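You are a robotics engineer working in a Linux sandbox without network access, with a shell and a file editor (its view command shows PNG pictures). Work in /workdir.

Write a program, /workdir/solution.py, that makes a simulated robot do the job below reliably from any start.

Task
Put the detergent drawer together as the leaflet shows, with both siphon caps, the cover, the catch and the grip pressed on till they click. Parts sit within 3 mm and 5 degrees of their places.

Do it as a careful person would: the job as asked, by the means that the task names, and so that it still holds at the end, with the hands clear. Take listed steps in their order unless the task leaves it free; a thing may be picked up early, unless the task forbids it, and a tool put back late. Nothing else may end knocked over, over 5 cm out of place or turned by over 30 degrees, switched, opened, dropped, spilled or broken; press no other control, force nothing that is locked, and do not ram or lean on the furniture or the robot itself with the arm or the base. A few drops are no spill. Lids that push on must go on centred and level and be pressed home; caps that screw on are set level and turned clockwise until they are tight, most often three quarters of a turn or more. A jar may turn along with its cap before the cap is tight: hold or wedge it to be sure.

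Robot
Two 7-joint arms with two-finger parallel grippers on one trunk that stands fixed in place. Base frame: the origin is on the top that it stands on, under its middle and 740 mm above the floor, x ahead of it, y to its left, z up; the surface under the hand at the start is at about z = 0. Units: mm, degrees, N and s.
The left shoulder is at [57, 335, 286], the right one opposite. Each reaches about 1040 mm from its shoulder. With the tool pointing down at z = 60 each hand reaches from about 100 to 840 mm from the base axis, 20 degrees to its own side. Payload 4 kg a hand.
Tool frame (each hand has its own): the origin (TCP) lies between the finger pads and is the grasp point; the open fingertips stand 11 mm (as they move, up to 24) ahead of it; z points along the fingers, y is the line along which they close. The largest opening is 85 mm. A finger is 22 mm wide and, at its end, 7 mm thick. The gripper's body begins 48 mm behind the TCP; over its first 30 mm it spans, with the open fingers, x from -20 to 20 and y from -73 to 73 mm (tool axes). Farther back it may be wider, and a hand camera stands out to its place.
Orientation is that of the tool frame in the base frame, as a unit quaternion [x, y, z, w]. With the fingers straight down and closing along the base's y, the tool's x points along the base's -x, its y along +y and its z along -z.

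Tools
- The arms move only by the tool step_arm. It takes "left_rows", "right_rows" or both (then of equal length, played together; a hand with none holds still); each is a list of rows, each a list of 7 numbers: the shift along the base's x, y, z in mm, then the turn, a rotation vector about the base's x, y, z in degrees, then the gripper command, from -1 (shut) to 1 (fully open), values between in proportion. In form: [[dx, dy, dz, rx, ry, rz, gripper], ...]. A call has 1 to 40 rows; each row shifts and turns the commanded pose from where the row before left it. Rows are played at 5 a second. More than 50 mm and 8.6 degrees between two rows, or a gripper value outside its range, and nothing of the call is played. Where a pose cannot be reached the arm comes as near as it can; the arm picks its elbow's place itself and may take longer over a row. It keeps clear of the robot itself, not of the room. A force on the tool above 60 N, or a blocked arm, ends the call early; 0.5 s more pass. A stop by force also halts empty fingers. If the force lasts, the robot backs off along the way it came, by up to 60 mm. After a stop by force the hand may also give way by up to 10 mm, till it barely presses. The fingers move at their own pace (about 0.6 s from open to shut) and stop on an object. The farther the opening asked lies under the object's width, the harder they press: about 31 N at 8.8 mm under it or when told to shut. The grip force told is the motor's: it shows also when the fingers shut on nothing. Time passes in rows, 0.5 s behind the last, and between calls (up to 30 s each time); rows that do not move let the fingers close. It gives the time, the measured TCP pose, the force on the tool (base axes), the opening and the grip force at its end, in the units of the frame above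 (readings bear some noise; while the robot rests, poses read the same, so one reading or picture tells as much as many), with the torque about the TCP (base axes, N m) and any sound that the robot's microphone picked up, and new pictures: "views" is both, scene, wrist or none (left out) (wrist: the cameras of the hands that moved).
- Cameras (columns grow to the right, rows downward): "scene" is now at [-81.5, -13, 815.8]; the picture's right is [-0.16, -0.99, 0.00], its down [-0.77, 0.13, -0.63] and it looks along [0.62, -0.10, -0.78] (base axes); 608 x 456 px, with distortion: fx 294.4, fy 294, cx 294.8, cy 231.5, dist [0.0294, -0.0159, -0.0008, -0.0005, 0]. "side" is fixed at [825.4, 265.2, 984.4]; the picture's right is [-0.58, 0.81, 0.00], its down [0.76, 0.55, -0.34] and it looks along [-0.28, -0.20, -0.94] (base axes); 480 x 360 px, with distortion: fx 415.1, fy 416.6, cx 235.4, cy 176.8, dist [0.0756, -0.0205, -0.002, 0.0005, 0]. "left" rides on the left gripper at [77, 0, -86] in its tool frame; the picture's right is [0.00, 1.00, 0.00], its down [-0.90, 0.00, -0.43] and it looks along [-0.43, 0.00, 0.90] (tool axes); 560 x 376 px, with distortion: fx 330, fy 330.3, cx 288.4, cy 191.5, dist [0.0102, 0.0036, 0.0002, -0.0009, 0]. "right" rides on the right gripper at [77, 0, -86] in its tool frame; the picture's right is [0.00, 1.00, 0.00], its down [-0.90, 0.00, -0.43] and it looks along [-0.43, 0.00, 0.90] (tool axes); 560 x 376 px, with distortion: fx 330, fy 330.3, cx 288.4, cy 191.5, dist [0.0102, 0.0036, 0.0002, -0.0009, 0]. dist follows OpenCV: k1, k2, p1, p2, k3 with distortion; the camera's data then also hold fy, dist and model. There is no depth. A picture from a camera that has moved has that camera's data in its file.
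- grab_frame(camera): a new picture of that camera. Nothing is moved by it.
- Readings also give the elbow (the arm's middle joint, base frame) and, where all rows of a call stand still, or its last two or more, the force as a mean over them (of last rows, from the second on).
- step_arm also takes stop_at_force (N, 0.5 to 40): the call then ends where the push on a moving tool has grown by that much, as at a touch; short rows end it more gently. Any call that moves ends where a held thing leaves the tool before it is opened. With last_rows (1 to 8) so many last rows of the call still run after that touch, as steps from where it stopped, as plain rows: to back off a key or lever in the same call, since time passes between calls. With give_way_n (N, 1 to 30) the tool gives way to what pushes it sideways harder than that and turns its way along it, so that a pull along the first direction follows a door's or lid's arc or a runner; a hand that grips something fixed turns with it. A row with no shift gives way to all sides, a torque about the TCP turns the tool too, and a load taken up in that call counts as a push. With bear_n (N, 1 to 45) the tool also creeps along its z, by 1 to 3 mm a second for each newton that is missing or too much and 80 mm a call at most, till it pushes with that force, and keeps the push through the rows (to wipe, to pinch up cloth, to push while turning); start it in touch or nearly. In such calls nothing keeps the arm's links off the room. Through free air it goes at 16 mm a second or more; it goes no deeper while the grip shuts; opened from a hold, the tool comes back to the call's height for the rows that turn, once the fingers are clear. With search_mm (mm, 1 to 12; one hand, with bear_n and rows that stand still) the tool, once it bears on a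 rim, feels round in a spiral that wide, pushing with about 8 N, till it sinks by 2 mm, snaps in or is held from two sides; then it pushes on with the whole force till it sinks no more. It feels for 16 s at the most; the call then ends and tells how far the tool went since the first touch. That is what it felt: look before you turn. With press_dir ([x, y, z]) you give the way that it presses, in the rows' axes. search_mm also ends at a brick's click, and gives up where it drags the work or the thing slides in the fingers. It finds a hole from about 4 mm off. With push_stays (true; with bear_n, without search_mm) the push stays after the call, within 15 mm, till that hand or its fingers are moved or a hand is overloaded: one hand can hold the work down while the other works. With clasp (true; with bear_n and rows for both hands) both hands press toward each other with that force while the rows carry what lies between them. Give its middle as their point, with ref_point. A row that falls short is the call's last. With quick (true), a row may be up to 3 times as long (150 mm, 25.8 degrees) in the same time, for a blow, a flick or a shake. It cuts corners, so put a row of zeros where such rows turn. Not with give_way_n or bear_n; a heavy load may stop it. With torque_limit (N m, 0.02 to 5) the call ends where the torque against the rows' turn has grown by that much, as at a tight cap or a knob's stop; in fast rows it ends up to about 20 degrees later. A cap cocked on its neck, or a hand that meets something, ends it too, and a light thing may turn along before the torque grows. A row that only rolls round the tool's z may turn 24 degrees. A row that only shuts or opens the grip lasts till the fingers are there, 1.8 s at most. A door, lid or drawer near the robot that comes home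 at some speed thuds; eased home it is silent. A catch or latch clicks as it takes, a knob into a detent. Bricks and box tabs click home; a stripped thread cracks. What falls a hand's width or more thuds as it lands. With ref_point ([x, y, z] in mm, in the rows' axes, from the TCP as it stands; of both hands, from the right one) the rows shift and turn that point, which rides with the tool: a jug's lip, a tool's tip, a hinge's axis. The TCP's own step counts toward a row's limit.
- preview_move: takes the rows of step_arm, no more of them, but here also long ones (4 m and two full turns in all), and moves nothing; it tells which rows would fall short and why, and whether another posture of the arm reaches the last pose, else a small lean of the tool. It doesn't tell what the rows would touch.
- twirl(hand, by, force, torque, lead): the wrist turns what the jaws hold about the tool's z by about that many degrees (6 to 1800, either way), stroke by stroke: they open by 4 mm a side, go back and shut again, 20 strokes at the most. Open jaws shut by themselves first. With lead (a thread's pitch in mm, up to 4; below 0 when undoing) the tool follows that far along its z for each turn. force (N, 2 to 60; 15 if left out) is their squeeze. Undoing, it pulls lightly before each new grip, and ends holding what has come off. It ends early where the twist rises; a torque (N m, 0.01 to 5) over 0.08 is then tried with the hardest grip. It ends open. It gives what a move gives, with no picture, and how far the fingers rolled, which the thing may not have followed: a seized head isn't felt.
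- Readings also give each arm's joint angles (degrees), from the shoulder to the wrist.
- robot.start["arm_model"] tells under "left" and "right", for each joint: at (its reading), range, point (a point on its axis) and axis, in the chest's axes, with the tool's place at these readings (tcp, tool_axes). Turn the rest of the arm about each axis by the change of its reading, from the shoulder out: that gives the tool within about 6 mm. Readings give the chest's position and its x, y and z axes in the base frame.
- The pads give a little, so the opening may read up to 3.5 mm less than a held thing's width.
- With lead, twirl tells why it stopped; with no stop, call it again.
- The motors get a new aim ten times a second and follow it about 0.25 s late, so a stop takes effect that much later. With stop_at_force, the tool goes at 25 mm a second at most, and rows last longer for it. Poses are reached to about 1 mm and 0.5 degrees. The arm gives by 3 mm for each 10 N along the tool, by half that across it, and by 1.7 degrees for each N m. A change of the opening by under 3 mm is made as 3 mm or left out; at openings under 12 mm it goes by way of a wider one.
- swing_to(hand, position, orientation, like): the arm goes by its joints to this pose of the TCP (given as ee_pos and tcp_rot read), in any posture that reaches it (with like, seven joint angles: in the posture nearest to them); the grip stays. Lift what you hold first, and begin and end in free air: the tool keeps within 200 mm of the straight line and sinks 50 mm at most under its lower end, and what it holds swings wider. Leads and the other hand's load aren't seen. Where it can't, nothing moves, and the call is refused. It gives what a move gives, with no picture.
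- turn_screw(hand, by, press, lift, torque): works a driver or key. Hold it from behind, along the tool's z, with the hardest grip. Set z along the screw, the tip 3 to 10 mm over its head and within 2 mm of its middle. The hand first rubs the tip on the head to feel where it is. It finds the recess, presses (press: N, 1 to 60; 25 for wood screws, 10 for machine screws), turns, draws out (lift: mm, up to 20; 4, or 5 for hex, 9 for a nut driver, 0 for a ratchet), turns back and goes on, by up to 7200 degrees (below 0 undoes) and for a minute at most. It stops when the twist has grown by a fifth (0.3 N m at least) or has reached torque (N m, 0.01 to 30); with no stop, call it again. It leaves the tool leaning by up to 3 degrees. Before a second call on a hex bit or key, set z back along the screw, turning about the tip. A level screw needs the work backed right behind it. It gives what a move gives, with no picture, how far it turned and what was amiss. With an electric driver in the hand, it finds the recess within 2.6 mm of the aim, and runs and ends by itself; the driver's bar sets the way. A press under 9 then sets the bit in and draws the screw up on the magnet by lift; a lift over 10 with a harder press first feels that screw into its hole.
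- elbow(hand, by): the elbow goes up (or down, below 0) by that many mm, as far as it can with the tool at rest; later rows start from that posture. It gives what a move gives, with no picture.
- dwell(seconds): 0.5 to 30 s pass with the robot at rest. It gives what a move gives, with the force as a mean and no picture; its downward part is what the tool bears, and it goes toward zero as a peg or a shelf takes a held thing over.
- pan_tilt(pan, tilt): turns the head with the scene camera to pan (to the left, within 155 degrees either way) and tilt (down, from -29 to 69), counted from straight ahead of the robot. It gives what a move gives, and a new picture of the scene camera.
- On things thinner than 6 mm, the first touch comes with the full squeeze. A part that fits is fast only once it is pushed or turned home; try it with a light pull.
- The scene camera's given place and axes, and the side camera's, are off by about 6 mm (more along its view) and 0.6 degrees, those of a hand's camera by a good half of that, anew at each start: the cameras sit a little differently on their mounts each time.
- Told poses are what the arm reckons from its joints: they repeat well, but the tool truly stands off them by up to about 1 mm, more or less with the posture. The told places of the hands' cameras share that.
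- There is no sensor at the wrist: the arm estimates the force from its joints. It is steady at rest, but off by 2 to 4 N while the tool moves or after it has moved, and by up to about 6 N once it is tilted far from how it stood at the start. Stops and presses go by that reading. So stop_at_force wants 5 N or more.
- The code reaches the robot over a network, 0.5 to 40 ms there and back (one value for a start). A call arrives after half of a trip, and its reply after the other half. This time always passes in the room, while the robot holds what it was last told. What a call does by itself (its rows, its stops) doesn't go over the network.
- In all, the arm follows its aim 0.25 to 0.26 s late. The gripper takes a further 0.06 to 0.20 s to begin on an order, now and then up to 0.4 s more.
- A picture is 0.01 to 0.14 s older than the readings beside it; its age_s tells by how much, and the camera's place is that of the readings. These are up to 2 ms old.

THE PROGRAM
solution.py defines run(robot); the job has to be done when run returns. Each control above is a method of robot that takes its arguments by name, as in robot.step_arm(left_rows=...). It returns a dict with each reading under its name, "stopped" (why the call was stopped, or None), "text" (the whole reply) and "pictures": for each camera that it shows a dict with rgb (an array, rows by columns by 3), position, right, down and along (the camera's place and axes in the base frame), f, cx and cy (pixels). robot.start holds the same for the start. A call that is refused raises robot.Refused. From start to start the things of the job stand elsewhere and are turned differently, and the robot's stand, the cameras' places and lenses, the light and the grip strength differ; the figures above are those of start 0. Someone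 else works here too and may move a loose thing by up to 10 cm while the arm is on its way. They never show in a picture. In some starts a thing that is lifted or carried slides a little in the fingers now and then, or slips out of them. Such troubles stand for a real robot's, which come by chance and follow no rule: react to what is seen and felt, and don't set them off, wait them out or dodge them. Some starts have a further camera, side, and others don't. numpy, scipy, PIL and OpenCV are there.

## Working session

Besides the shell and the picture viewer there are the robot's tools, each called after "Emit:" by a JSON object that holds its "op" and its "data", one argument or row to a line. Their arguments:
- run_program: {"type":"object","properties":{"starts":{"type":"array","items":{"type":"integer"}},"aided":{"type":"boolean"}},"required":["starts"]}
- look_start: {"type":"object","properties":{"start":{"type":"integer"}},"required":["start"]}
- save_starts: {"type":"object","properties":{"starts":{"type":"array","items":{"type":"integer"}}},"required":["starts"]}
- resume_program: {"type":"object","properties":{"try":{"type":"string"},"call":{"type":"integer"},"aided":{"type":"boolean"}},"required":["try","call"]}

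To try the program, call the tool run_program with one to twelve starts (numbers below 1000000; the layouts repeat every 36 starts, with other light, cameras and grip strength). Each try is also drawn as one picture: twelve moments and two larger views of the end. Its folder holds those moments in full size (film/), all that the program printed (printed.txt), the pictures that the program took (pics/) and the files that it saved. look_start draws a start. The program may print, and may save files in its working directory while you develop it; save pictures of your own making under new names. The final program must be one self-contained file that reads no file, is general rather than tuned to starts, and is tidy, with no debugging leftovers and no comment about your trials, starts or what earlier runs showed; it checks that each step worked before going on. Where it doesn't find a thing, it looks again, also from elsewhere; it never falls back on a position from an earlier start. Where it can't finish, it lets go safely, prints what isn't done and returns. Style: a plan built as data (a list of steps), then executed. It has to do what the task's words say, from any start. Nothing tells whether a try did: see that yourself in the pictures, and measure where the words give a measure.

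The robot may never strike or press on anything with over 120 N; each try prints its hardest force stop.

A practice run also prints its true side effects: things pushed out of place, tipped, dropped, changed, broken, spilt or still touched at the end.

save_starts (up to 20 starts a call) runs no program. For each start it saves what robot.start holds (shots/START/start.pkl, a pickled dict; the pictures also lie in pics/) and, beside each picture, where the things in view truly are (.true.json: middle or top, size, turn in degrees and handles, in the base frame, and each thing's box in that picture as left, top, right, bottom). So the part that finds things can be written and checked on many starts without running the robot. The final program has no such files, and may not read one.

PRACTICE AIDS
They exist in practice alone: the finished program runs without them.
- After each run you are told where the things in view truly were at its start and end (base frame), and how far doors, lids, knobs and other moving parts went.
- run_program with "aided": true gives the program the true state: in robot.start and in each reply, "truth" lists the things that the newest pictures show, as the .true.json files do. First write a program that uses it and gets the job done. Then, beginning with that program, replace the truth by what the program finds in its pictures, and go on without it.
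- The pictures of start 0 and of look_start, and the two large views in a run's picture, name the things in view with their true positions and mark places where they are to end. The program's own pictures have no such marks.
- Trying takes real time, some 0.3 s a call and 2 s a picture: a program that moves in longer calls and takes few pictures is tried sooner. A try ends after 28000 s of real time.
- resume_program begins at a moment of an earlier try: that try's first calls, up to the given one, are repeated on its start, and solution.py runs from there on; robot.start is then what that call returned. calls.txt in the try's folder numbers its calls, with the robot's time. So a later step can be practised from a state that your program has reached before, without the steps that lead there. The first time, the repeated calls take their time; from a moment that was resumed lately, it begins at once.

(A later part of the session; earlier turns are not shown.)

```bash
cd /workdir && cat src/d_vision.py src/e_rig.py
```

```text
# ---------------------------------------------------------------- seeing

def camera_pose(picture):
    T = pose(*picture["position"])
    T[:3, :3] = Rotation.from_matrix(np.stack([picture["right"], picture["down"], picture["along"]], 1)).as_matrix()
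    return T


class View:
    """A picture, its camera's pose, and the fingers (shape and pose) that stand in it."""

    def __init__(self, picture, camera, fingers=None):
        self.lens, self.pose, self.fingers = picture, camera, fingers
        self.eye = self.pose[:3, 3]
        rgb = np.asarray(picture["rgb"], np.float32)
        self.size = np.array(rgb.shape[1::-1])
        self.image = cv2.GaussianBlur(255 * (rgb / 255) ** 0.7, (0, 0), 0.7)
        self.earlier = []
        self.grain = max(np.percentile(norm(self.image[1:] - self.image[:-1]), 40), 0.8)
        light = np.log(cv2.GaussianBlur(rgb, (0, 0), 0.8) + 8)
        self.tint = light[..., ::2] - light[..., 1:2]
        self.table = np.zeros(2, np.float32)
        self.open = np.ones(rgb.shape[:2], np.float32)
        self.open = self.past([fingers] if fingers else [])

    def past(self, among):
        """The part of the picture that these shapes, at their poses, leave open."""
        mask = np.ones_like(self.open)
        for shape, T in among:
            for solid in shape.solids:
                corners = self.pixels(apply(T, solid.corners)).clip(-2000, 2000)
                cv2.fillConvexPoly(mask, cv2.convexHull(corners.astype(np.int32)), 0)
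        return self.open * cv2.erode(mask, np.ones((5, 5)))

    def pixels(self, points):
        x, y, z = np.moveaxis((points - self.eye) @ self.pose[:3, :3], -1, 0)
        z = np.maximum(z, 0.25 * np.hypot(x, y) + 1e-6)
        x, y = x / z, y / z
        k1, k2, p1, p2 = self.lens["dist"][:4]
        r = np.minimum(x * x + y * y, 2.5)
        bulge = 1 + k1 * r + k2 * r * r
        return np.stack([self.lens["f"] * (x * bulge + 2 * p1 * x * y + p2 * (r + 2 * x * x)) + self.lens["cx"],
                         self.lens["fy"] * (y * bulge + 2 * p2 * x * y + p1 * (r + 2 * y * y)) + self.lens["cy"]], -1)

    def sample(self, layer, points):
        """A layer of the picture at a grid of points; zero outside the picture."""
        return cv2.remap(layer, np.atleast_3d(self.pixels(points)).astype(np.float32), None, cv2.INTER_LINEAR)

    def shows(self, points):
        return self.sample(self.open, np.reshape(points, (1, -1, 3)))[0] > 0.9

    def likeness(self, colours):
        """How much each pixel is of one of these colours, from 0 to 1."""
        tint, likeness = self.tint - self.table, np.zeros_like(self.open)
        for red, blue in colours:
            along, across = (tint @ np.float32(axis) / (red * red + blue * blue) for axis in ((red, blue), (-blue, red)))
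            likeness = np.maximum(likeness, np.minimum(np.minimum(along - 0.35, 1.8 - along) / 0.25, (0.45 - abs(across)) / 0.15))
        return np.minimum(likeness, 1)

    def edge_field(self):
        """For each pixel the nearby edge, as a vector of twice its normal's angle; only edges that the earlier images share."""
        fields = []
        for image in (self.image, *self.earlier):
            gx, gy = (cv2.Sobel(image, -1, *order) / 8 for order in ((1, 0), (0, 1)))
            size = np.hypot(norm(gx), norm(gy))
            weight = (size > 0.8 * cv2.dilate(size, np.ones((3, 3)))) * self.open / (size ** 2 + 40)
            fields.append(cv2.GaussianBlur(np.dstack([(gx * gx - gy * gy).sum(-1) * weight, (2 * gx * gy).sum(-1) * weight]), (0, 0), 1.2))
        return np.where((norm(fields[0]) < norm(fields[-1]))[..., None], fields[0], fields[-1])

    def bare(self):
        """How much each pixel is of the table's colour, from 0 to 1."""
        return np.clip(2.5 - norm(self.tint - self.table) / 0.035, 0, 1).astype(np.float32)


def commonest_tint(view, points, expected=None):
    tints = view.sample(view.tint, points[None])[0][view.shows(points)]
    if expected is not None:
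        tints = np.vstack([tints[norm(tints - expected) < 0.17], expected])
    counts, *bins = np.histogram2d(*tints.T, [np.arange(-0.6, 0.8, 0.01)] * 2)
    counts = ndimage.gaussian_filter(counts, 1.5)
    peak = [b[i] for b, i in zip(bins, np.unravel_index(counts.argmax(), counts.shape))]
    return np.median(tints[norm(tints - peak) < 0.05], 0)


@dataclass
class Fit:
    """A pose, the share of the expected edges that show, their length in pixels, and that of the plain ones among them."""
    pose: np.ndarray
    support: float
    length: float
    evidence: float = 0.0

    @property
    def score(self):
        return (self.support - 0.45) * self.length


def edges_near(shape, T, view, reach, among, index=None):
    """For the edge points that view should show: the nearest edge in the picture, its offset and weight."""
    if index is None:
        index = shape.seen_from(apply(inverse(T), view.eye))
        for other, at in [*among, *[view.fingers] * bool(view.fingers)]:
            if len(index):
                index = index[~other.hides(apply(inverse(at), view.eye), apply(inverse(at) @ T, shape.points[index]), 0.8)]
    at = view.pixels(apply(T, shape.points[index]))
    inside = ((at > 5) & (at < view.size - 6)).all(1)
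    index, at = index[inside], at[inside]
    if not len(index):
        return None
    step = view.pixels(apply(T, shape.points[index] + shape.steps[index])) - at
    along = unit(step)
    across = along[:, ::-1] * (-1, 1)
    offsets = np.arange(-reach - 1, reach + 1.01, 0.5)
    lines = at[:, None] + offsets[:, None] * across[:, None]
    profiles = np.mean([[cv2.remap(image, (lines + a * along[:, None]).astype(np.float32), None, cv2.INTER_CUBIC,
                                   borderMode=cv2.BORDER_REPLICATE) for image in (view.image, *view.earlier)] for a in (-1.5, 0, 1.5)], 0)
    slope = 1 / np.mean(1 / (norm(profiles[:, :, 2:] - profiles[:, :, :-2]) + 0.01), 0)
    before, here, after, offsets = slope[:, :-2], slope[:, 1:-1], slope[:, 2:], offsets[2:-2]
    peaks = np.where((here >= before) & (here > after), here * np.exp(-(offsets / reach) ** 2), 0)
    best = np.arange(len(index)), peaks.argmax(1)
    offset = offsets[best[1]] + 0.25 * (before[best] - after[best]) / np.minimum(before[best] - 2 * here[best] + after[best], -1e-6)
    strength = np.where(peaks[best] > 0, here[best], 0)
    offset = offset.clip(-reach, reach)
    return dict(view=view, points=shape.points[index], found=at + offset[:, None] * across, across=across, offset=offset,
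                length=norm(step), clear=np.clip(strength / view.grain / 2 - 1, 0, 1), strong=np.clip(strength / 25, 0, 1))


def fit(shape, start, views, give, frame=None, reaches=(6, 3, 2, 2), among=(), index=None):
    """Moves shape from start onto the edges in the views; give is how far it may go along and about frame's axes."""
    frame = pose(*apply(start, shape.middle)) if frame is None else frame
    local, move, give = inverse(frame) @ start, np.zeros(6), np.asarray(give, float)

    def misfit(move, edges):
        T = frame @ pose(*move) @ local
        return np.concatenate([((e["view"].pixels(apply(T, e["points"])) - e["found"]) * e["across"]).sum(1) for e in edges])

    for reach in reaches:
        edges = [e for view in views if (e := edges_near(shape, frame @ pose(*move) @ local, view, reach, among, index))]
        if not edges:
            return Fit(start, 0.0, 0.0)
        length, clear, strong = (np.concatenate([e[key] for e in edges]) for key in ("length", "clear", "strong"))
        trust = length * clear * strong / max(length.sum(), 100) * 400 / reach
        for _ in range(4):
            error = misfit(move, edges)
            J = np.stack([misfit(move + 0.01 * step, edges) - error for step in np.eye(6)], 1) * 100
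            weight = trust / (1 + (error / (0.25 * reach)) ** 2)
            move = move - np.linalg.solve(J.T @ (J * weight[:, None]) + np.diag(give ** -2), J.T @ (error * weight) + move / give ** 2)
    agree = clear * np.clip(2 - abs(misfit(move, edges)) / 0.6, 0, 1)
    return Fit(frame @ pose(*move) @ local, agree @ length / length.sum(), length.sum(), (agree * np.sqrt(strong)) @ length)


def fit_widely(shape, start, view, give, frame, ranges, among=()):
    """The fit near start, unless one of the moves that ranges span (along and about frame's axes) leads to a clearly better one."""
    index = shape.seen_from(apply(inverse(start), view.eye))
    at = view.pixels(apply(start, shape.points[index]))
    index = index[((at > -30) & (at < view.size + 30)).all(1)]
    if not len(index):
        return Fit(start, 0.0, 0.0)
    index = index[::len(index) // 250 + 1]
    points = apply(start, shape.points[index])
    step = view.pixels(apply(start, shape.points[index] + shape.steps[index])) - view.pixels(points)
    normals = np.c_[step[:, 1] ** 2 - step[:, 0] ** 2, -2 * step[:, 0] * step[:, 1]] / (norm(step)[:, None] + 1e-6)
    moves = np.array(list(itertools.product(*ranges)), float)
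    turned = apply(inverse(frame), points) @ Rotation.from_rotvec(moves[:, 3:], degrees=True).as_matrix().transpose(0, 2, 1)
    field = view.edge_field() * view.past(among)[..., None]
    scores = (view.sample(field, apply(frame, turned + moves[:, None, :3]).astype(np.float32)) * normals).sum((1, 2))
    peaks = np.flatnonzero(scores == ndimage.maximum_filter(scores.reshape([len(r) for r in ranges]), 5).ravel())
    starts = [frame @ pose(*moves[k]) @ inverse(frame) @ start for k in peaks[np.argsort(-scores[peaks])[:4]]]
    fits = [fit(shape, T, [view], give, frame, (3, 2, 2), among) for T in (start, *starts)]
    away = [norm(apply(f.pose, shape.corners) - apply(start, shape.corners)).max() for f in fits]
    return max(zip(fits, away), key=lambda pair: pair[0].evidence / max(pair[0].length, fits[0].length, 1) - 0.03 * np.sqrt(pair[1]))[0]


def calibrate(picture, opening):
    """The pose of a hand's camera in the tool's frame, from where it sees its own fingers."""
    view, fingers = View(picture, NOMINAL_CAMERA), finger_shape(opening)
    marks = np.flatnonzero(fingers.marked)
    slope = np.hypot(*[norm(cv2.Sobel(view.image, -1, *order)) for order in ((1, 0), (0, 1))])
    slope = cv2.GaussianBlur(slope.clip(0, 150), (0, 0), 1)
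    shifts = np.array(list(itertools.product(np.arange(-8, 8.1, 0.5), np.arange(-8, 8.1, 0.5), np.arange(-15, 15.1, 1.5))))
    shifts = shifts @ view.pose[:3, :3].T
    seen = view.sample(slope, fingers.points[marks] + shifts[:, None]).mean(1)
    found = fit(fingers, pose(*shifts[seen.argmax()]), [view], (5, 5, 5, 0.3, 0.3, 0.3), view.pose, (3, 2, 2), index=marks)
    return inverse(found.pose) @ view.pose


def outline_template(shape, T, level, eyes, cell):
    """What the outlines seen from all eyes enclose of the plane at height level (above 0), and a rim round it (below 0)."""
    corners = apply(T, shape.corners)
    corners[:, :2] -= apply(T, shape.middle)[:2]
    outlines = [corners[:, :2] + (level - corners[:, 2:]) * (eye[:2] - corners[:, :2]) / (eye[2] - corners[:, 2:]) for eye in eyes]
    half = int((min(abs(o).max() for o in outlines) + 10) / cell) + 1
    inside = np.ones((2 * half + 1,) * 2, np.float32)
    for outline in outlines:
        inside *= cv2.fillConvexPoly(inside * 0, cv2.convexHull(((outline / cell + half) * 16).astype(np.int32)), 1, cv2.LINE_8, 4)
    rim = cv2.dilate(inside, np.ones((3, 3)), iterations=int(7 / cell)) - inside
    return inside / inside.sum() - rim / rim.sum()


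def outline_matches(kind, rest, views, centre, extent, yaws, count=1, among=(), bounds=()):
    """The poses of that rest, within extent of centre, whose outline best fits the kind's colour in all views."""
    near = extent < 40
    level = kind.level or min(apply(rest, kind.shape.middle)[2], apply(rest, kind.shape.corners)[:, 2].mean())
    cell = (1.0 if near else 2.0) * (1 if kind.shape.radius < 60 else 2)
    steps = np.arange(-int((extent + kind.shape.radius + 15) / cell), int((extent + kind.shape.radius + 15) / cell) + 1) * cell
    grid = np.stack(np.broadcast_arrays(steps + centre[0], steps[:, None] + centre[1], level), -1)
    seen = np.array([view.sample(view.past(among), grid) > 0.9 for view in views])
    like = np.array([view.sample(view.likeness(kind.colours), grid) for view in views])
    inland = np.min([offset - grid @ side for side, offset in bounds] + [np.full(grid.shape[:2], np.inf)], 0)
    hull = np.where(seen.any(0) & (inland > 30), np.where(seen, like, 1).min(0), 0.3).astype(np.float32)
    eyes = [view.eye - (*centre[:2], 0) for view in views if near and view.shows((*centre[:2], level))[0]] or [np.array([0, 0, 1e5])]
    turned = [pose(rz=yaw) @ rest for yaw in yaws]
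    scores = np.array([cv2.filter2D(hull, -1, outline_template(kind.shape, T, level, eyes, cell), borderType=cv2.BORDER_REPLICATE)
                       for T in turned])
    best = np.where((norm(grid[..., :2] - centre[:2]) <= extent) & (inland > 65), scores.max(0), -1)
    matches = []
    for _ in range(count):
        at = np.unravel_index(best.argmax(), best.shape)
        if best[at] > 0.25:
            T = turned[scores[:, at[0], at[1]].argmax()]
            matches.append(shifted(T, (*(grid[at] - apply(T, kind.shape.middle))[:2], 0)))
        best[norm(grid - grid[at]) < 0.6 * kind.shape.radius] = -1
    return matches


def colour_share(kind, T, views):
    """How much of the thing's middle has its colour, in the views that show it."""
    inner = apply(T, (kind.shape.points + kind.shape.middle) / 2)
    like = np.concatenate([view.sample(view.likeness(kind.colours), inner[None])[0][view.shows(inner)] for view in views])
    return like.mean() if len(like) else 0.0


def spun(T, shape, degrees):
    """T turned about the upright through the shape's middle."""
    middle = pose(*apply(T, shape.middle))
    return middle @ pose(rz=degrees) @ inverse(middle) @ T


def settle(kind, guess, views, among=()):
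    """The fit of a thing that rests near guess."""
    shape = kind.shape
    views = [view for view in views if view.shows(apply(guess, shape.points)).mean() > 0.25]
    if not views:
        return Fit(guess, 0.0, 0.0)
    spin = 0 if kind.turns > 2 and abs(guess[2, 2]) > 0.9 else 12
    starts = outline_matches(kind, guess, views, apply(guess, shape.middle), 16, range(-spin, spin + 1, 3)) + [guess]
    found = max((fit(shape, T, views, (8, 8, 1, 0.3, 0.3, spin + 0.1), among=among) for T in starts), key=lambda f: f.score)
    if len(views) > 1:
        each = [fit(shape, found.pose, [view], (2, 2, 1, 0.3, 0.3, 0.5), reaches=(3, 2), among=among) for view in views]
        length = sum(f.length for f in each)
        found = Fit(found.pose, sum(f.support * f.length for f in each) / max(length, 1), length)
    return found if colour_share(kind, found.pose, views) > 0.5 else Fit(guess, 0.0, 0.0)


def search(kind, rests, views, centre, extent, among, bounds):
    """All fits of a kind of thing that rests within extent of centre."""
    fits = []
    for rest in rests:
        upright = abs(rest[2, 2]) > 0.9
        yaws = [0] if upright and kind.turns > 2 else range(0, 180, 10)
        for T in outline_matches(kind, rest, views, centre, extent, yaws, 4, among, bounds):
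            for turn in (0,) if upright and kind.turns > 1 else (0, 180):
                fits.append(settle(kind, spun(T, kind.shape, turn), views, among))
    return fits


def fit_against_table(shape, start, views):
    """Fits only the outline that a large thing has against the table, whatever is printed on it."""
    outlines = [copy.copy(view) for view in views]
    for view in outlines:
        view.image = np.dstack([cv2.GaussianBlur(cv2.medianBlur(view.bare(), 5), (0, 0), 1) * 100] * 3)
    return fit(shape, start, outlines, (40, 40, 1, 0.3, 0.3, 10), reaches=(40, 20, 10, 5)).pose


def hollow(kind, T, view):
    """How much darker than its rim the socket of a part at T looks, from 0 to 1; None if it is hidden."""
    circle, socket = np.array([about_z(a)[:, 0] for a in range(0, 360, 15)]), np.r_[kind.socket, 0]
    points = apply(T, [circle * size for size in (0.25 * socket, 0.5 * socket, 0.75 * socket, (socket + kind.shape.high) / 2)])
    if angle(view.eye - T[:3, 3], -T[:3, 2]) > 62 or view.shows(points).mean() < 0.9:
        return None
    light = view.sample(view.image, points).sum(-1)
    return 1 - np.percentile(light[:3], 30) / np.median(light[3])


# ---------------------------------------------------------------- the robot

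@dataclass
class Hold:
    """A part in the fingers: its pose in the tool's frame as taken, as taken or after its last slide, and as last seen."""
    thing: Thing
    width: float
    taken: np.ndarray
    settled: np.ndarray
    seen: np.ndarray
    image: np.ndarray = None
    poor: bool = False


class Arm:
    """One arm: its readings, its camera's calibration, and what it holds."""

    def __init__(self, name, start):
        chest = pose(*start["chest position"])
        chest[:3, :3] = np.array(start["chest axes"]).T
        self.name, self.chain = name, Chain(start["arm_model"][name], chest)
        self.asked, self.hold = 85.0, None
        self.read(start)
        self.camera, self.table = calibrate(start["pictures"][name], self.opening), None

    def read(self, reply):
        self.joints = np.array(reply[self.name + "_joint angles"], float)
        self.opening = float(reply[self.name + "_grip_width"])
        self.force = np.array(reply[self.name + "_ft_force"], float)
        self.tool = pose(*reply[self.name + "_ee_pos"])
        self.tool[:3, :3] = Rotation.from_quat(reply[self.name + "_tcp_rot"]).as_matrix()

    def links(self, joints):
        """The tool's pose, and balls that fill the upper arm (the first five), the forearm and the wrist."""
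        tool, points, _ = self.chain.forward(joints)
        shoulder, elbow, wrist = points[1::2]
        centres = np.vstack([np.linspace(shoulder, elbow, 6)[1:], np.linspace(elbow, wrist, 6)[1:],
                             np.linspace(wrist, apply(tool, (0, 0, -200)), 3)[1:]])
        return tool, np.c_[centres, np.full(len(centres), 52.0)]


class Rig:
    """The robot's calls.  Each move notices when a held part is gone."""

    def __init__(self, robot):
        self.robot = robot
        self.arms = [Arm(name, robot.start) for name in ("left", "right")]
        self.clicks = 0

    def call(self, tool, **arguments):
        reply = getattr(self.robot, tool)(**arguments)
        self.clicks += any(sound in str(reply.get("heard")) for sound in ("snap", "click"))
        trace(tool, reply)  #DBG
        for arm in self.arms:
            arm.read(reply)
        for arm in self.arms:
            if arm.hold:
                thing = arm.hold.thing
                thing.pose = arm.tool @ arm.hold.seen
                if arm.opening < min(0.5 * arm.hold.width, 3) or "left the" in str(reply["stopped"]):
                    arm.hold, thing.astray = None, True
                    raise Failed(f"the {thing.name} has left the fingers")
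        return reply

    def step(self, arm, goal, pace=20.0, rest=0, **options):
        """Moves the tool straight to goal by pace mm a row; tells whether something stopped it."""
        shift, turn = goal[:3, 3] - arm.tool[:3, 3], turn_between(arm.tool, goal)
        count = int(np.clip(np.ceil(max(norm(shift) / pace, norm(turn) / 5)), 1, 40 - rest))
        rows = np.zeros((count + rest, 7))
        rows[:count, :6], rows[:, 6] = np.r_[shift, turn] / count, arm.asked / 42.5 - 1
        return bool(self.call("step_arm", **{arm.name + "_rows": rows.tolist()}, **options)["stopped"])

    def bear(self, arm, force, **options):
        """Pushes straight down with so many newtons."""
        rows = [[0, 0, 0, 0, 0, 0, arm.asked / 42.5 - 1]] * 8
        return self.call("step_arm", **{arm.name + "_rows": rows}, bear_n=force, press_dir=[0, 0, -1], **options)

    def swing(self, arm, joints, start=None):
        """Moves the joints to a posture, in shorter swings where a long one is refused."""
        start, goal = arm.joints if start is None else start, arm.chain.forward(joints)[0]
        try:
            self.call("swing_to", hand=arm.name, position=goal[:3, 3].tolist(), like=joints.tolist(),
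                      orientation=Rotation.from_matrix(goal[:3, :3]).as_quat().tolist())
        except self.robot.Refused:
            note("refused", start, joints)  #DBG
            if abs(joints - start).max() < 10:
                self.step(arm, goal, 5, stop_at_force=15)
            else:
                self.swing(arm, (start + joints) / 2, start)
                self.swing(arm, joints, (start + joints) / 2)
        if norm(arm.tool[:3, 3] - goal[:3, 3]) > 8 or norm(turn_between(arm.tool, goal)) > 4:
            raise Failed(f"the {arm.name} arm did not get there")

    def set_fingers(self, arm, opening):
        if opening != arm.asked:
            arm.asked = opening
            self.step(arm, arm.tool)

    def picture(self, arm):
        """A picture from the hand's camera, which also tells the tool's turn more finely than the readings do."""
        self.call("dwell", seconds=0.5)
        picture = self.robot.grab_frame(camera=arm.name)["pictures"][arm.name]
        arm.tool[:3, :3] = (camera_pose(picture) @ inverse(NOMINAL_CAMERA))[:3, :3]
        return picture
```

```bash
cd /workdir && cat src/f_room.py src/g_planner.py
```

```text
# ---------------------------------------------------------------- the room, and ways through it

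CELL = 5.0
GROUND = np.stack(np.broadcast_arrays(np.arange(-300, 1201, CELL), np.arange(-900, 1101, CELL)[:, None], 0.0), -1)
CLUTTER_HEIGHT = 45


def placed(balls, T):
    return np.c_[apply(T, balls[:, :3]), balls[:, 3]]


def gap_between(balls, others):
    return (norm(balls[:, None, :3] - others[:, :3]) - balls[:, 3:] - others[:, 3]).min()


def bare_table(view):
    """The cells of GROUND where view shows the table top; its seams are bridged."""
    return cv2.morphologyEx(view.sample(view.bare() * view.open, GROUND), cv2.MORPH_CLOSE, np.ones((3, 3))) > 0.5


def table_axes(top):
    """The directions along and across a long table, from points on it: its long edges run straight."""
    turns = np.array([about_z(a) for a in np.arange(-90, 90, 0.5)])
    across = top @ turns[:, :, 1].T
    low, high = across.min(0), across.max(0)
    at_edge = ((across < low + 25) | (across > high - 25)).sum(0)
    return turns[(at_edge * (high - low < 1.2 * (high - low).min())).argmax()].T[:2]


class Room:
    """What the arms have to keep clear of: the table, walls along it, the things on it and each other."""

    def __init__(self, arms, scene):
        self.arms = arms
        self.things = [Thing("trunk", TRUNK, pose())] + [Thing("column", COLUMN, pose(*arm.chain.shoulder[:2])) for arm in arms]
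        self.from_clutter = np.full(GROUND.shape[:2], 1e3)
        radius = norm(GROUND)
        scene.table = commonest_tint(scene, GROUND[(radius > 120) & (radius < 380)])
        self.tint, wide = scene.table, GROUND * 1.7
        self.top = wide[ndimage.binary_opening(scene.sample(scene.bare(), wide) > 0.5, iterations=3)]
        self.along, self.across = table_axes(self.top)
        self.edges = [(side, (self.top @ side).max()) for side in (self.across, -self.across)]
        self.walls = [(side, max(offset - 20, *(arm.chain.shoulder @ side + 70 for arm in arms))) for side, offset in self.edges]

    def shapes(self, but=()):
        return [(t.kind.shape, t.pose) for t in self.things if t.pose is not None and t not in but]

    def map_clutter(self, views):
        """Marks what is neither bare table nor a known thing."""
        seen = np.any([view.sample(view.past(self.shapes()), GROUND) > 0.9 for view in views], 0)
        clutter = ndimage.binary_opening(seen & ~np.any([bare_table(view) for view in views], 0), np.ones((3, 3)))
        self.from_clutter = CELL * (ndimage.distance_transform_edt(~clutter) - 0.5)

    def gap(self, balls, but=()):
        """How near the balls come to anything but the table top and the arms; 40 at the most."""
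        centres, radii = balls[:, :3], balls[:, 3]
        cells = np.rint((centres[:, :2] - GROUND[0, 0, :2]) / CELL).astype(int).clip(0, np.array(GROUND.shape[1::-1]) - 1)
        gaps = [40, (np.maximum(self.from_clutter[cells[:, 1], cells[:, 0]], centres[:, 2] - CLUTTER_HEIGHT) - radii).min()]
        gaps += [(offset - centres @ side - radii).min() for side, offset in self.walls]
        for thing in self.things:
            if thing.pose is not None and thing not in but:
                shape, local = thing.kind.shape, (centres - thing.pose[:3, 3]) @ thing.pose[:3, :3]
                near = np.maximum(shape.low - local, local - shape.high).max(1) - radii < 40
                if near.any():
                    gaps.append((shape.distance(local[near]) - radii[near]).min() - thing.kind.berth)
        return min(gaps)

    def parked(self, arm):
        """A posture high above the work, close to the arm's own shoulder."""
        return np.array([heading(self.along), 0, 0, 52, 0, 102, 90]) * arm.chain.signs

    def arm_gap(self, arm, joints, hand, but=()):
        """How near the arm and the balls in its hand come to anything, the other arm being parked."""
        other = self.arms[arm is self.arms[0]]
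        other_tool, other_links = other.links(self.parked(other))
        other_links = np.vstack([other_links, placed(np.array([[0, 0, -30, 75], [25, 0, -130, 90]]), other_tool)])
        tool, links = arm.links(joints)
        hand = placed(hand, tool)
        bulky = hand[hand[:, 3] > 10]
        return min(self.gap(np.vstack([links[2:], hand]), but), gap_between(np.vstack([links, bulky]), other_links) - 15,
                   gap_between(bulky, links[:5]) - 10, (np.vstack([links, bulky]) @ (0, 0, 1, -1)).min() - 3)

    def posture(self, arm, tool, hand, also=(), but=()):
        """Joints for tool, and for each pose in also as reached from there, all clear and within range; or None."""
        best = None
        for swivel in (0, 20, -20, 40, -40, 60, -60):
            joints = arm.chain.posture(tool, swivel)
            if joints is None or arm.chain.ease(joints) < 4:
                continue
            joints = arm.chain.follow(joints, tool, 2, keep=2)
            postures = [joints] + [arm.chain.follow(joints, T, 4) for T in also]
            slack = min(map(arm.chain.ease, postures))
            if slack > (best[0] + 3 if best else 5) and all(self.arm_gap(arm, q, hand, but) > 1.5 for q in postures):
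                best = slack, postures
                if slack > 14:
                    break

    def sweep(self, arm, first, last, lift, low):
        """Postures from first to last, the tool raised by lift on the way; with low it is kept no higher than that."""
        ends = [arm.chain.forward(q)[0] for q in (first, last)]
        count = int(max(abs(last - first).max() / 6, norm((ends[1] - ends[0])[:3, 3]) / 15, lift / 6, 1)) + 1
        postures = [first]
        for share in np.arange(1, count) / count:
            joints = first + share * (last - first)
            T = arm.chain.forward(joints)[0]
            rise = np.interp(share, (0, 1), [end[2, 3] for end in ends]) + lift * min(1, 5 * share, 5 - 5 * share) - T[2, 3]
            if low or rise > 0:
                joints = arm.chain.lifted(joints, rise)
            postures.append(joints)
        return postures + [last]

    def route(self, arm, first, last, hand, but=(), lifts=(0, 40, 80, 140, 220), low=False):
        """The postures of a clear way from first to last, or None."""
        def gap(joints):
            return min(self.arm_gap(arm, joints, hand, but), (placed(hand, arm.chain.forward(joints)[0]) @ (0, 0, 1, -1)).min())

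        ends = gap(first) - 1.5, gap(last) - 1.5
        for margin, lift in itertools.product((22, 12, 5), lifts):
            postures = self.sweep(arm, first, last, lift, low)
            needed = [min(margin, ends[0] + 3 * k, ends[1] + 3 * (len(postures) - 1 - k)) for k in range(len(postures))]
            if all(arm.chain.slack(q) > min(1, *map(arm.chain.slack, (first, last))) - 0.5 and gap(q) > need for q, need in zip(postures[1:-1], needed[1:-1])):
                return thinned(arm.chain, postures)
        return None


def thinned(chain, postures):
    """The few postures between which plain joint moves stay on the way that all of them make."""
    places = [chain.forward(q)[0][:3, 3] for q in postures]
    kept, first = [], 0
    while first < len(postures) - 1:
        last = first + 1
        for end in range(first + 2, len(postures)):
            between = np.linspace(postures[first], postures[end], end - first + 1)
            stray = np.array([chain.forward(q)[0][:3, 3] for q in between[1:-1]]) - places[first + 1:end]
            if norm(stray).max() > 5 or abs(postures[end] - postures[first]).max() > 100:
                break
            last = end
        kept.append(postures[last])
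        first = last
    return kept


# ---------------------------------------------------------------- choosing hands and grasps

SPREAD = 14        # how much wider than a part the fingers open
APPROACH = 60      # how far before a part the hand stops to look
LIFT = 75          # how high a part is lifted off the table
REGRASP_COST = 22
SWITCH_COST = 5


@dataclass
class Seat:
    """A part's place on the thing named on.  The part meets its guide mouth above there, and may be let go of loose above."""
    on: str
    pose: np.ndarray
    mouth: float
    loose: float
    click: bool = False


@dataclass
class Stance:
    """Postures for taking or leaving a part: at it, backed off along the fingers, and lifted clear."""
    at: np.ndarray
    back: np.ndarray
    up: np.ndarray


@dataclass
class Move:
    """One carry of a part; grasp is the tool's pose in the part's frame.  Without take, the part is in the hand already."""
    arm: Arm
    grasp: np.ndarray
    width: float
    take: Stance
    leave: Stance
    target: np.ndarray
    seated: bool
    cost: float


@functools.cache
def grasps(kind):
    """All grasps of a kind: tool poses in its frame, widths, costs, and numbers shared by those that differ in depth only."""
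    found = []
    face = np.array([(x, 0, -z) for x in np.arange(-10, 11, 1.0) for z in np.arange(0.5, 30, 1.0)])
    for number, pinch in enumerate(kind.pinches):
        if number and kind.turns > 2:
            turn = pose(rz=pinch.heading)
            found += [(turn @ T, *rest, group + 100 * number) for T, *rest, group in found if group < 100]
            continue
        balls = gripper_balls(min(pinch.width + SPREAD, 85), pinch.width)
        for group, (flip, lean) in enumerate(itertools.product((90, -90), np.arange(-180, 180, 7.5))):
            for depth in pinch.depth - np.arange(0, 11, 1.25):
                tip = pose(*pinch.point, rz=pinch.heading + flip) @ pose(ry=180 + lean) @ pose(z=depth)
                area = min((kind.shape.distance(apply(tip, face + (0, side * (pinch.width / 2 - 0.4), 0))) < 0).sum() for side in (-1, 1))
                T = tip @ pose(z=-fingertip(pinch.width))
                if area > 12 and (kind.shape.distance(apply(T, balls[:, :3])) - balls[:, 3]).min() > 1:
                    end_on = max(22 - angle((T @ NOMINAL_CAMERA)[:3, 3], (0, 0, 1)), 0)
                    cost = pinch.cost + 250 / area + 0.3 * (pinch.depth - depth) + 0.7 * end_on
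                    found.append((T, pinch.width, cost, group + 100 * number))
    return found


def load_balls(kind):
    points = kind.shape.points[::len(kind.shape.points) // 70 + 1]
    return np.c_[points, np.zeros(len(points))]


def reach_cost(arm, tools):
    """A first guess at how hard these tool poses are to reach; infinite where they are out of reach."""
    wrists = tools[:, :3, 3] - arm.chain.hand * tools[:, :3, 2] - arm.chain.shoulder
    near, far = norm(wrists), norm(wrists + (0, 0, 80))
    cost = np.clip((far - 690) / 8, 0, None) + np.clip((300 - near) / 15, 0, None)
    return np.where((np.maximum(near, far) < 728) & (np.minimum(near, far) > 255) & (tools[:, 2, 2] < -0.4), cost, np.inf)


def tilt(tools):
    return np.degrees(np.arccos(np.clip(-tools[..., 2, 2], -1, 1)))


def shunned(avoid, arm, tool):
    """Whether that arm has already failed at a pose like this."""
    return any(arm is a and norm(turn_between(tool, T)) < 20 and norm((tool - T)[:3, 3]) < 90 for a, T in avoid)


class Planner:
    """Finds the next carry that brings a part to its seat, by way of the table where one grasp will not do."""

    def __init__(self, room, thing, base, seat, arm, avoid):
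        self.room, self.thing, self.seat, self.arm, self.avoid = room, thing, seat, arm, avoid
        in_hand = [(inverse(arm.hold.seen), arm.opening, np.inf, -1)] if arm.hold else []
        self.tools, self.widths, self.costs, self.groups = map(np.array, zip(*grasps(thing.kind), *in_hand))
        self.tips = fingertip(self.widths)
        self.seats = [base.pose @ seat.pose @ pose(rz=360 * k / thing.kind.turns) for k in range(thing.kind.turns)]
        self.seat_costs = {arm: [self.guess(arm, raised(T, seat.loose), 4) for T in self.seats] for arm in room.arms}
        self.stances = {}

    def guess(self, arm, T, weight=1):
        """A first guess at the cost of each grasp of the part at pose T."""
        tools = T @ self.tools
        lowest = tools[:, 2, 3] + self.tips * tools[:, 2, 2] - 11 * abs(tools[:, 2, 0]) - (self.widths / 2 + 14) * abs(tools[:, 2, 1])
        clear = (lowest > np.where(self.groups < 0, -4, 1)) & (abs(tools[:, 2, 1]) < 0.3)
        for side, offset in self.room.walls:
            clear &= (tools[:, :3, 3] - arm.chain.hand * tools[:, :3, 2]) @ side < offset - 55
        return np.where(clear, reach_cost(arm, tools) + weight * (tilt(tools) / 15) ** 2, np.inf)

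    def stance(self, arm, T, grasp, seated):
        key = arm, T.tobytes(), grasp
        if key not in self.stances:
            tool = raised(T, self.seat.loose * seated) @ self.tools[grasp]
            rise = max(self.seat.mouth - self.seat.loose + 30, 50) if seated else LIFT
            hand = gripper_balls(min(self.widths[grasp] + SPREAD * (0.6 if seated else 1), 85), self.widths[grasp])
            way_in = np.vstack([placed(hand, tool @ pose(z=-d)) for d in (0, 20, 40)])
            postures = None
            if not shunned(self.avoid, arm, tool) and self.room.gap(way_in, [self.thing]) > 1.5:
                postures = self.room.posture(arm, tool, hand, (tool @ pose(z=-APPROACH), raised(tool, rise)), [self.thing])
            self.stances[key] = postures and Stance(*postures)
        return self.stances[key]

    def moves(self, source, targets, seated, last_arm):
        """The carries from source (None: the hand) to any of targets, the cheapest first."""
        options = []
        for arm in self.room.arms:
            if source is None:
                taking = np.where((self.groups < 0) & (arm is last_arm), 0, np.inf)
            else:
                taking = self.guess(arm, source) + self.costs + SWITCH_COST * (arm is not last_arm)
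            for k, target in enumerate(targets):
                cost = taking + (self.seat_costs[arm][k] if seated else self.guess(arm, target))
                order = np.argsort(cost)[:np.isfinite(cost).sum()]
                ahead = 0 if seated or not len(order) else self.outlook(target)
                options += [(cost[g] + ahead, cost[g], arm, g, target) for g in order[np.unique(self.groups[order], return_index=True)[1]]]
        for _, cost, arm, grasp, target in sorted(options, key=lambda option: option[0])[:6000]:
            take = None if source is None else self.stance(arm, source, grasp, False)
            leave = (take or source is None) and self.stance(arm, target, grasp, seated)
            if leave:
                yield Move(arm, self.tools[grasp], self.widths[grasp], take, leave, target, seated, cost)

    def outlook(self, T):
        """A first guess at the cost of going on from pose T to the seat."""
        direct = min((self.guess(arm, T) + self.costs + np.min(self.seat_costs[arm], 0)).min() for arm in self.room.arms)
        way = norm((T - self.seats[0])[:2, 3]) + norm((T - self.thing.pose)[:2, 3])
        return min(direct, 100 + 40 * (1 - T[2, 2])) + way / 100

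    def spots(self, toppling=False):
        """Poses in which the part can be put down on the bare table; with toppling, also those in which it will not stay."""
        kind, room = self.thing.kind, self.room
        places = [u * room.along + w * room.across for u in range(150, 760, 25) for w in range(-250, 301, 25)]
        gaps = [room.gap(np.array([[*place[:2], z, kind.shape.radius] for z in (5, 25)]), [self.thing]) for place in places]
        chosen = []
        for gap, place in sorted(zip(gaps, places), key=lambda p: norm(p[1] - self.thing.middle) / 12 - p[0]):
            if gap > 12 and all(norm(place - other) > 90 for other in chosen):
                chosen.append(place)
        poses = []
        for rest in kind.rests[kind.shape.high[0] < 5 and not toppling:]:
            for place, yaw in itertools.product(chosen[:8], range(0, 360, 15 if rest[2, 2] > 0.9 and kind.turns > 2 else 30)):
                T = pose(rz=yaw) @ rest
                poses.append(shifted(T, place - apply(T, kind.shape.middle) * (1, 1, 0)))
        return poses

    def best(self, source, last_arm, stops):
        """The first carry of the cheapest way found with at most so many stops, and the whole way's cost."""
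        direct = next(self.moves(source, self.seats, True, last_arm), None)
        best = (direct, direct.cost) if direct else (None, np.inf)
        if stops and best[1] > REGRASP_COST + 10:
            tried = []
            for move in self.moves(source, self.spots(), False, last_arm):
                if all(norm((move.target - T)[:3, 3]) > 1 or angle(move.target[:3, 2], T[:3, 2]) > 1 for T in tried):
                    tried.append(move.target)
                    cost = move.cost + REGRASP_COST + self.best(move.target, move.arm, stops - 1)[1]
                    if cost < np.inf or len(tried) > 5:
                        return (move, cost) if cost < best[1] else best
        return best

    def put_away(self):
        """A move that frees the hand, or None."""
        return next((move for toppling in (False, True) for move in self.moves(None, self.spots(toppling), False, self.arm)), None)

    def next_move(self):
        if self.arm.hold:
            onward = None if self.arm.hold.poor else self.best(None, self.arm, 0)[0]
            move = onward or self.put_away()
        else:
            move = self.best(self.thing.pose, self.arm, 1)[0] or self.best(self.thing.pose, self.arm, 2)[0]
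        if not move:
            raise Failed(f"no grasp takes the {self.thing.name} to its seat")
        return move
```

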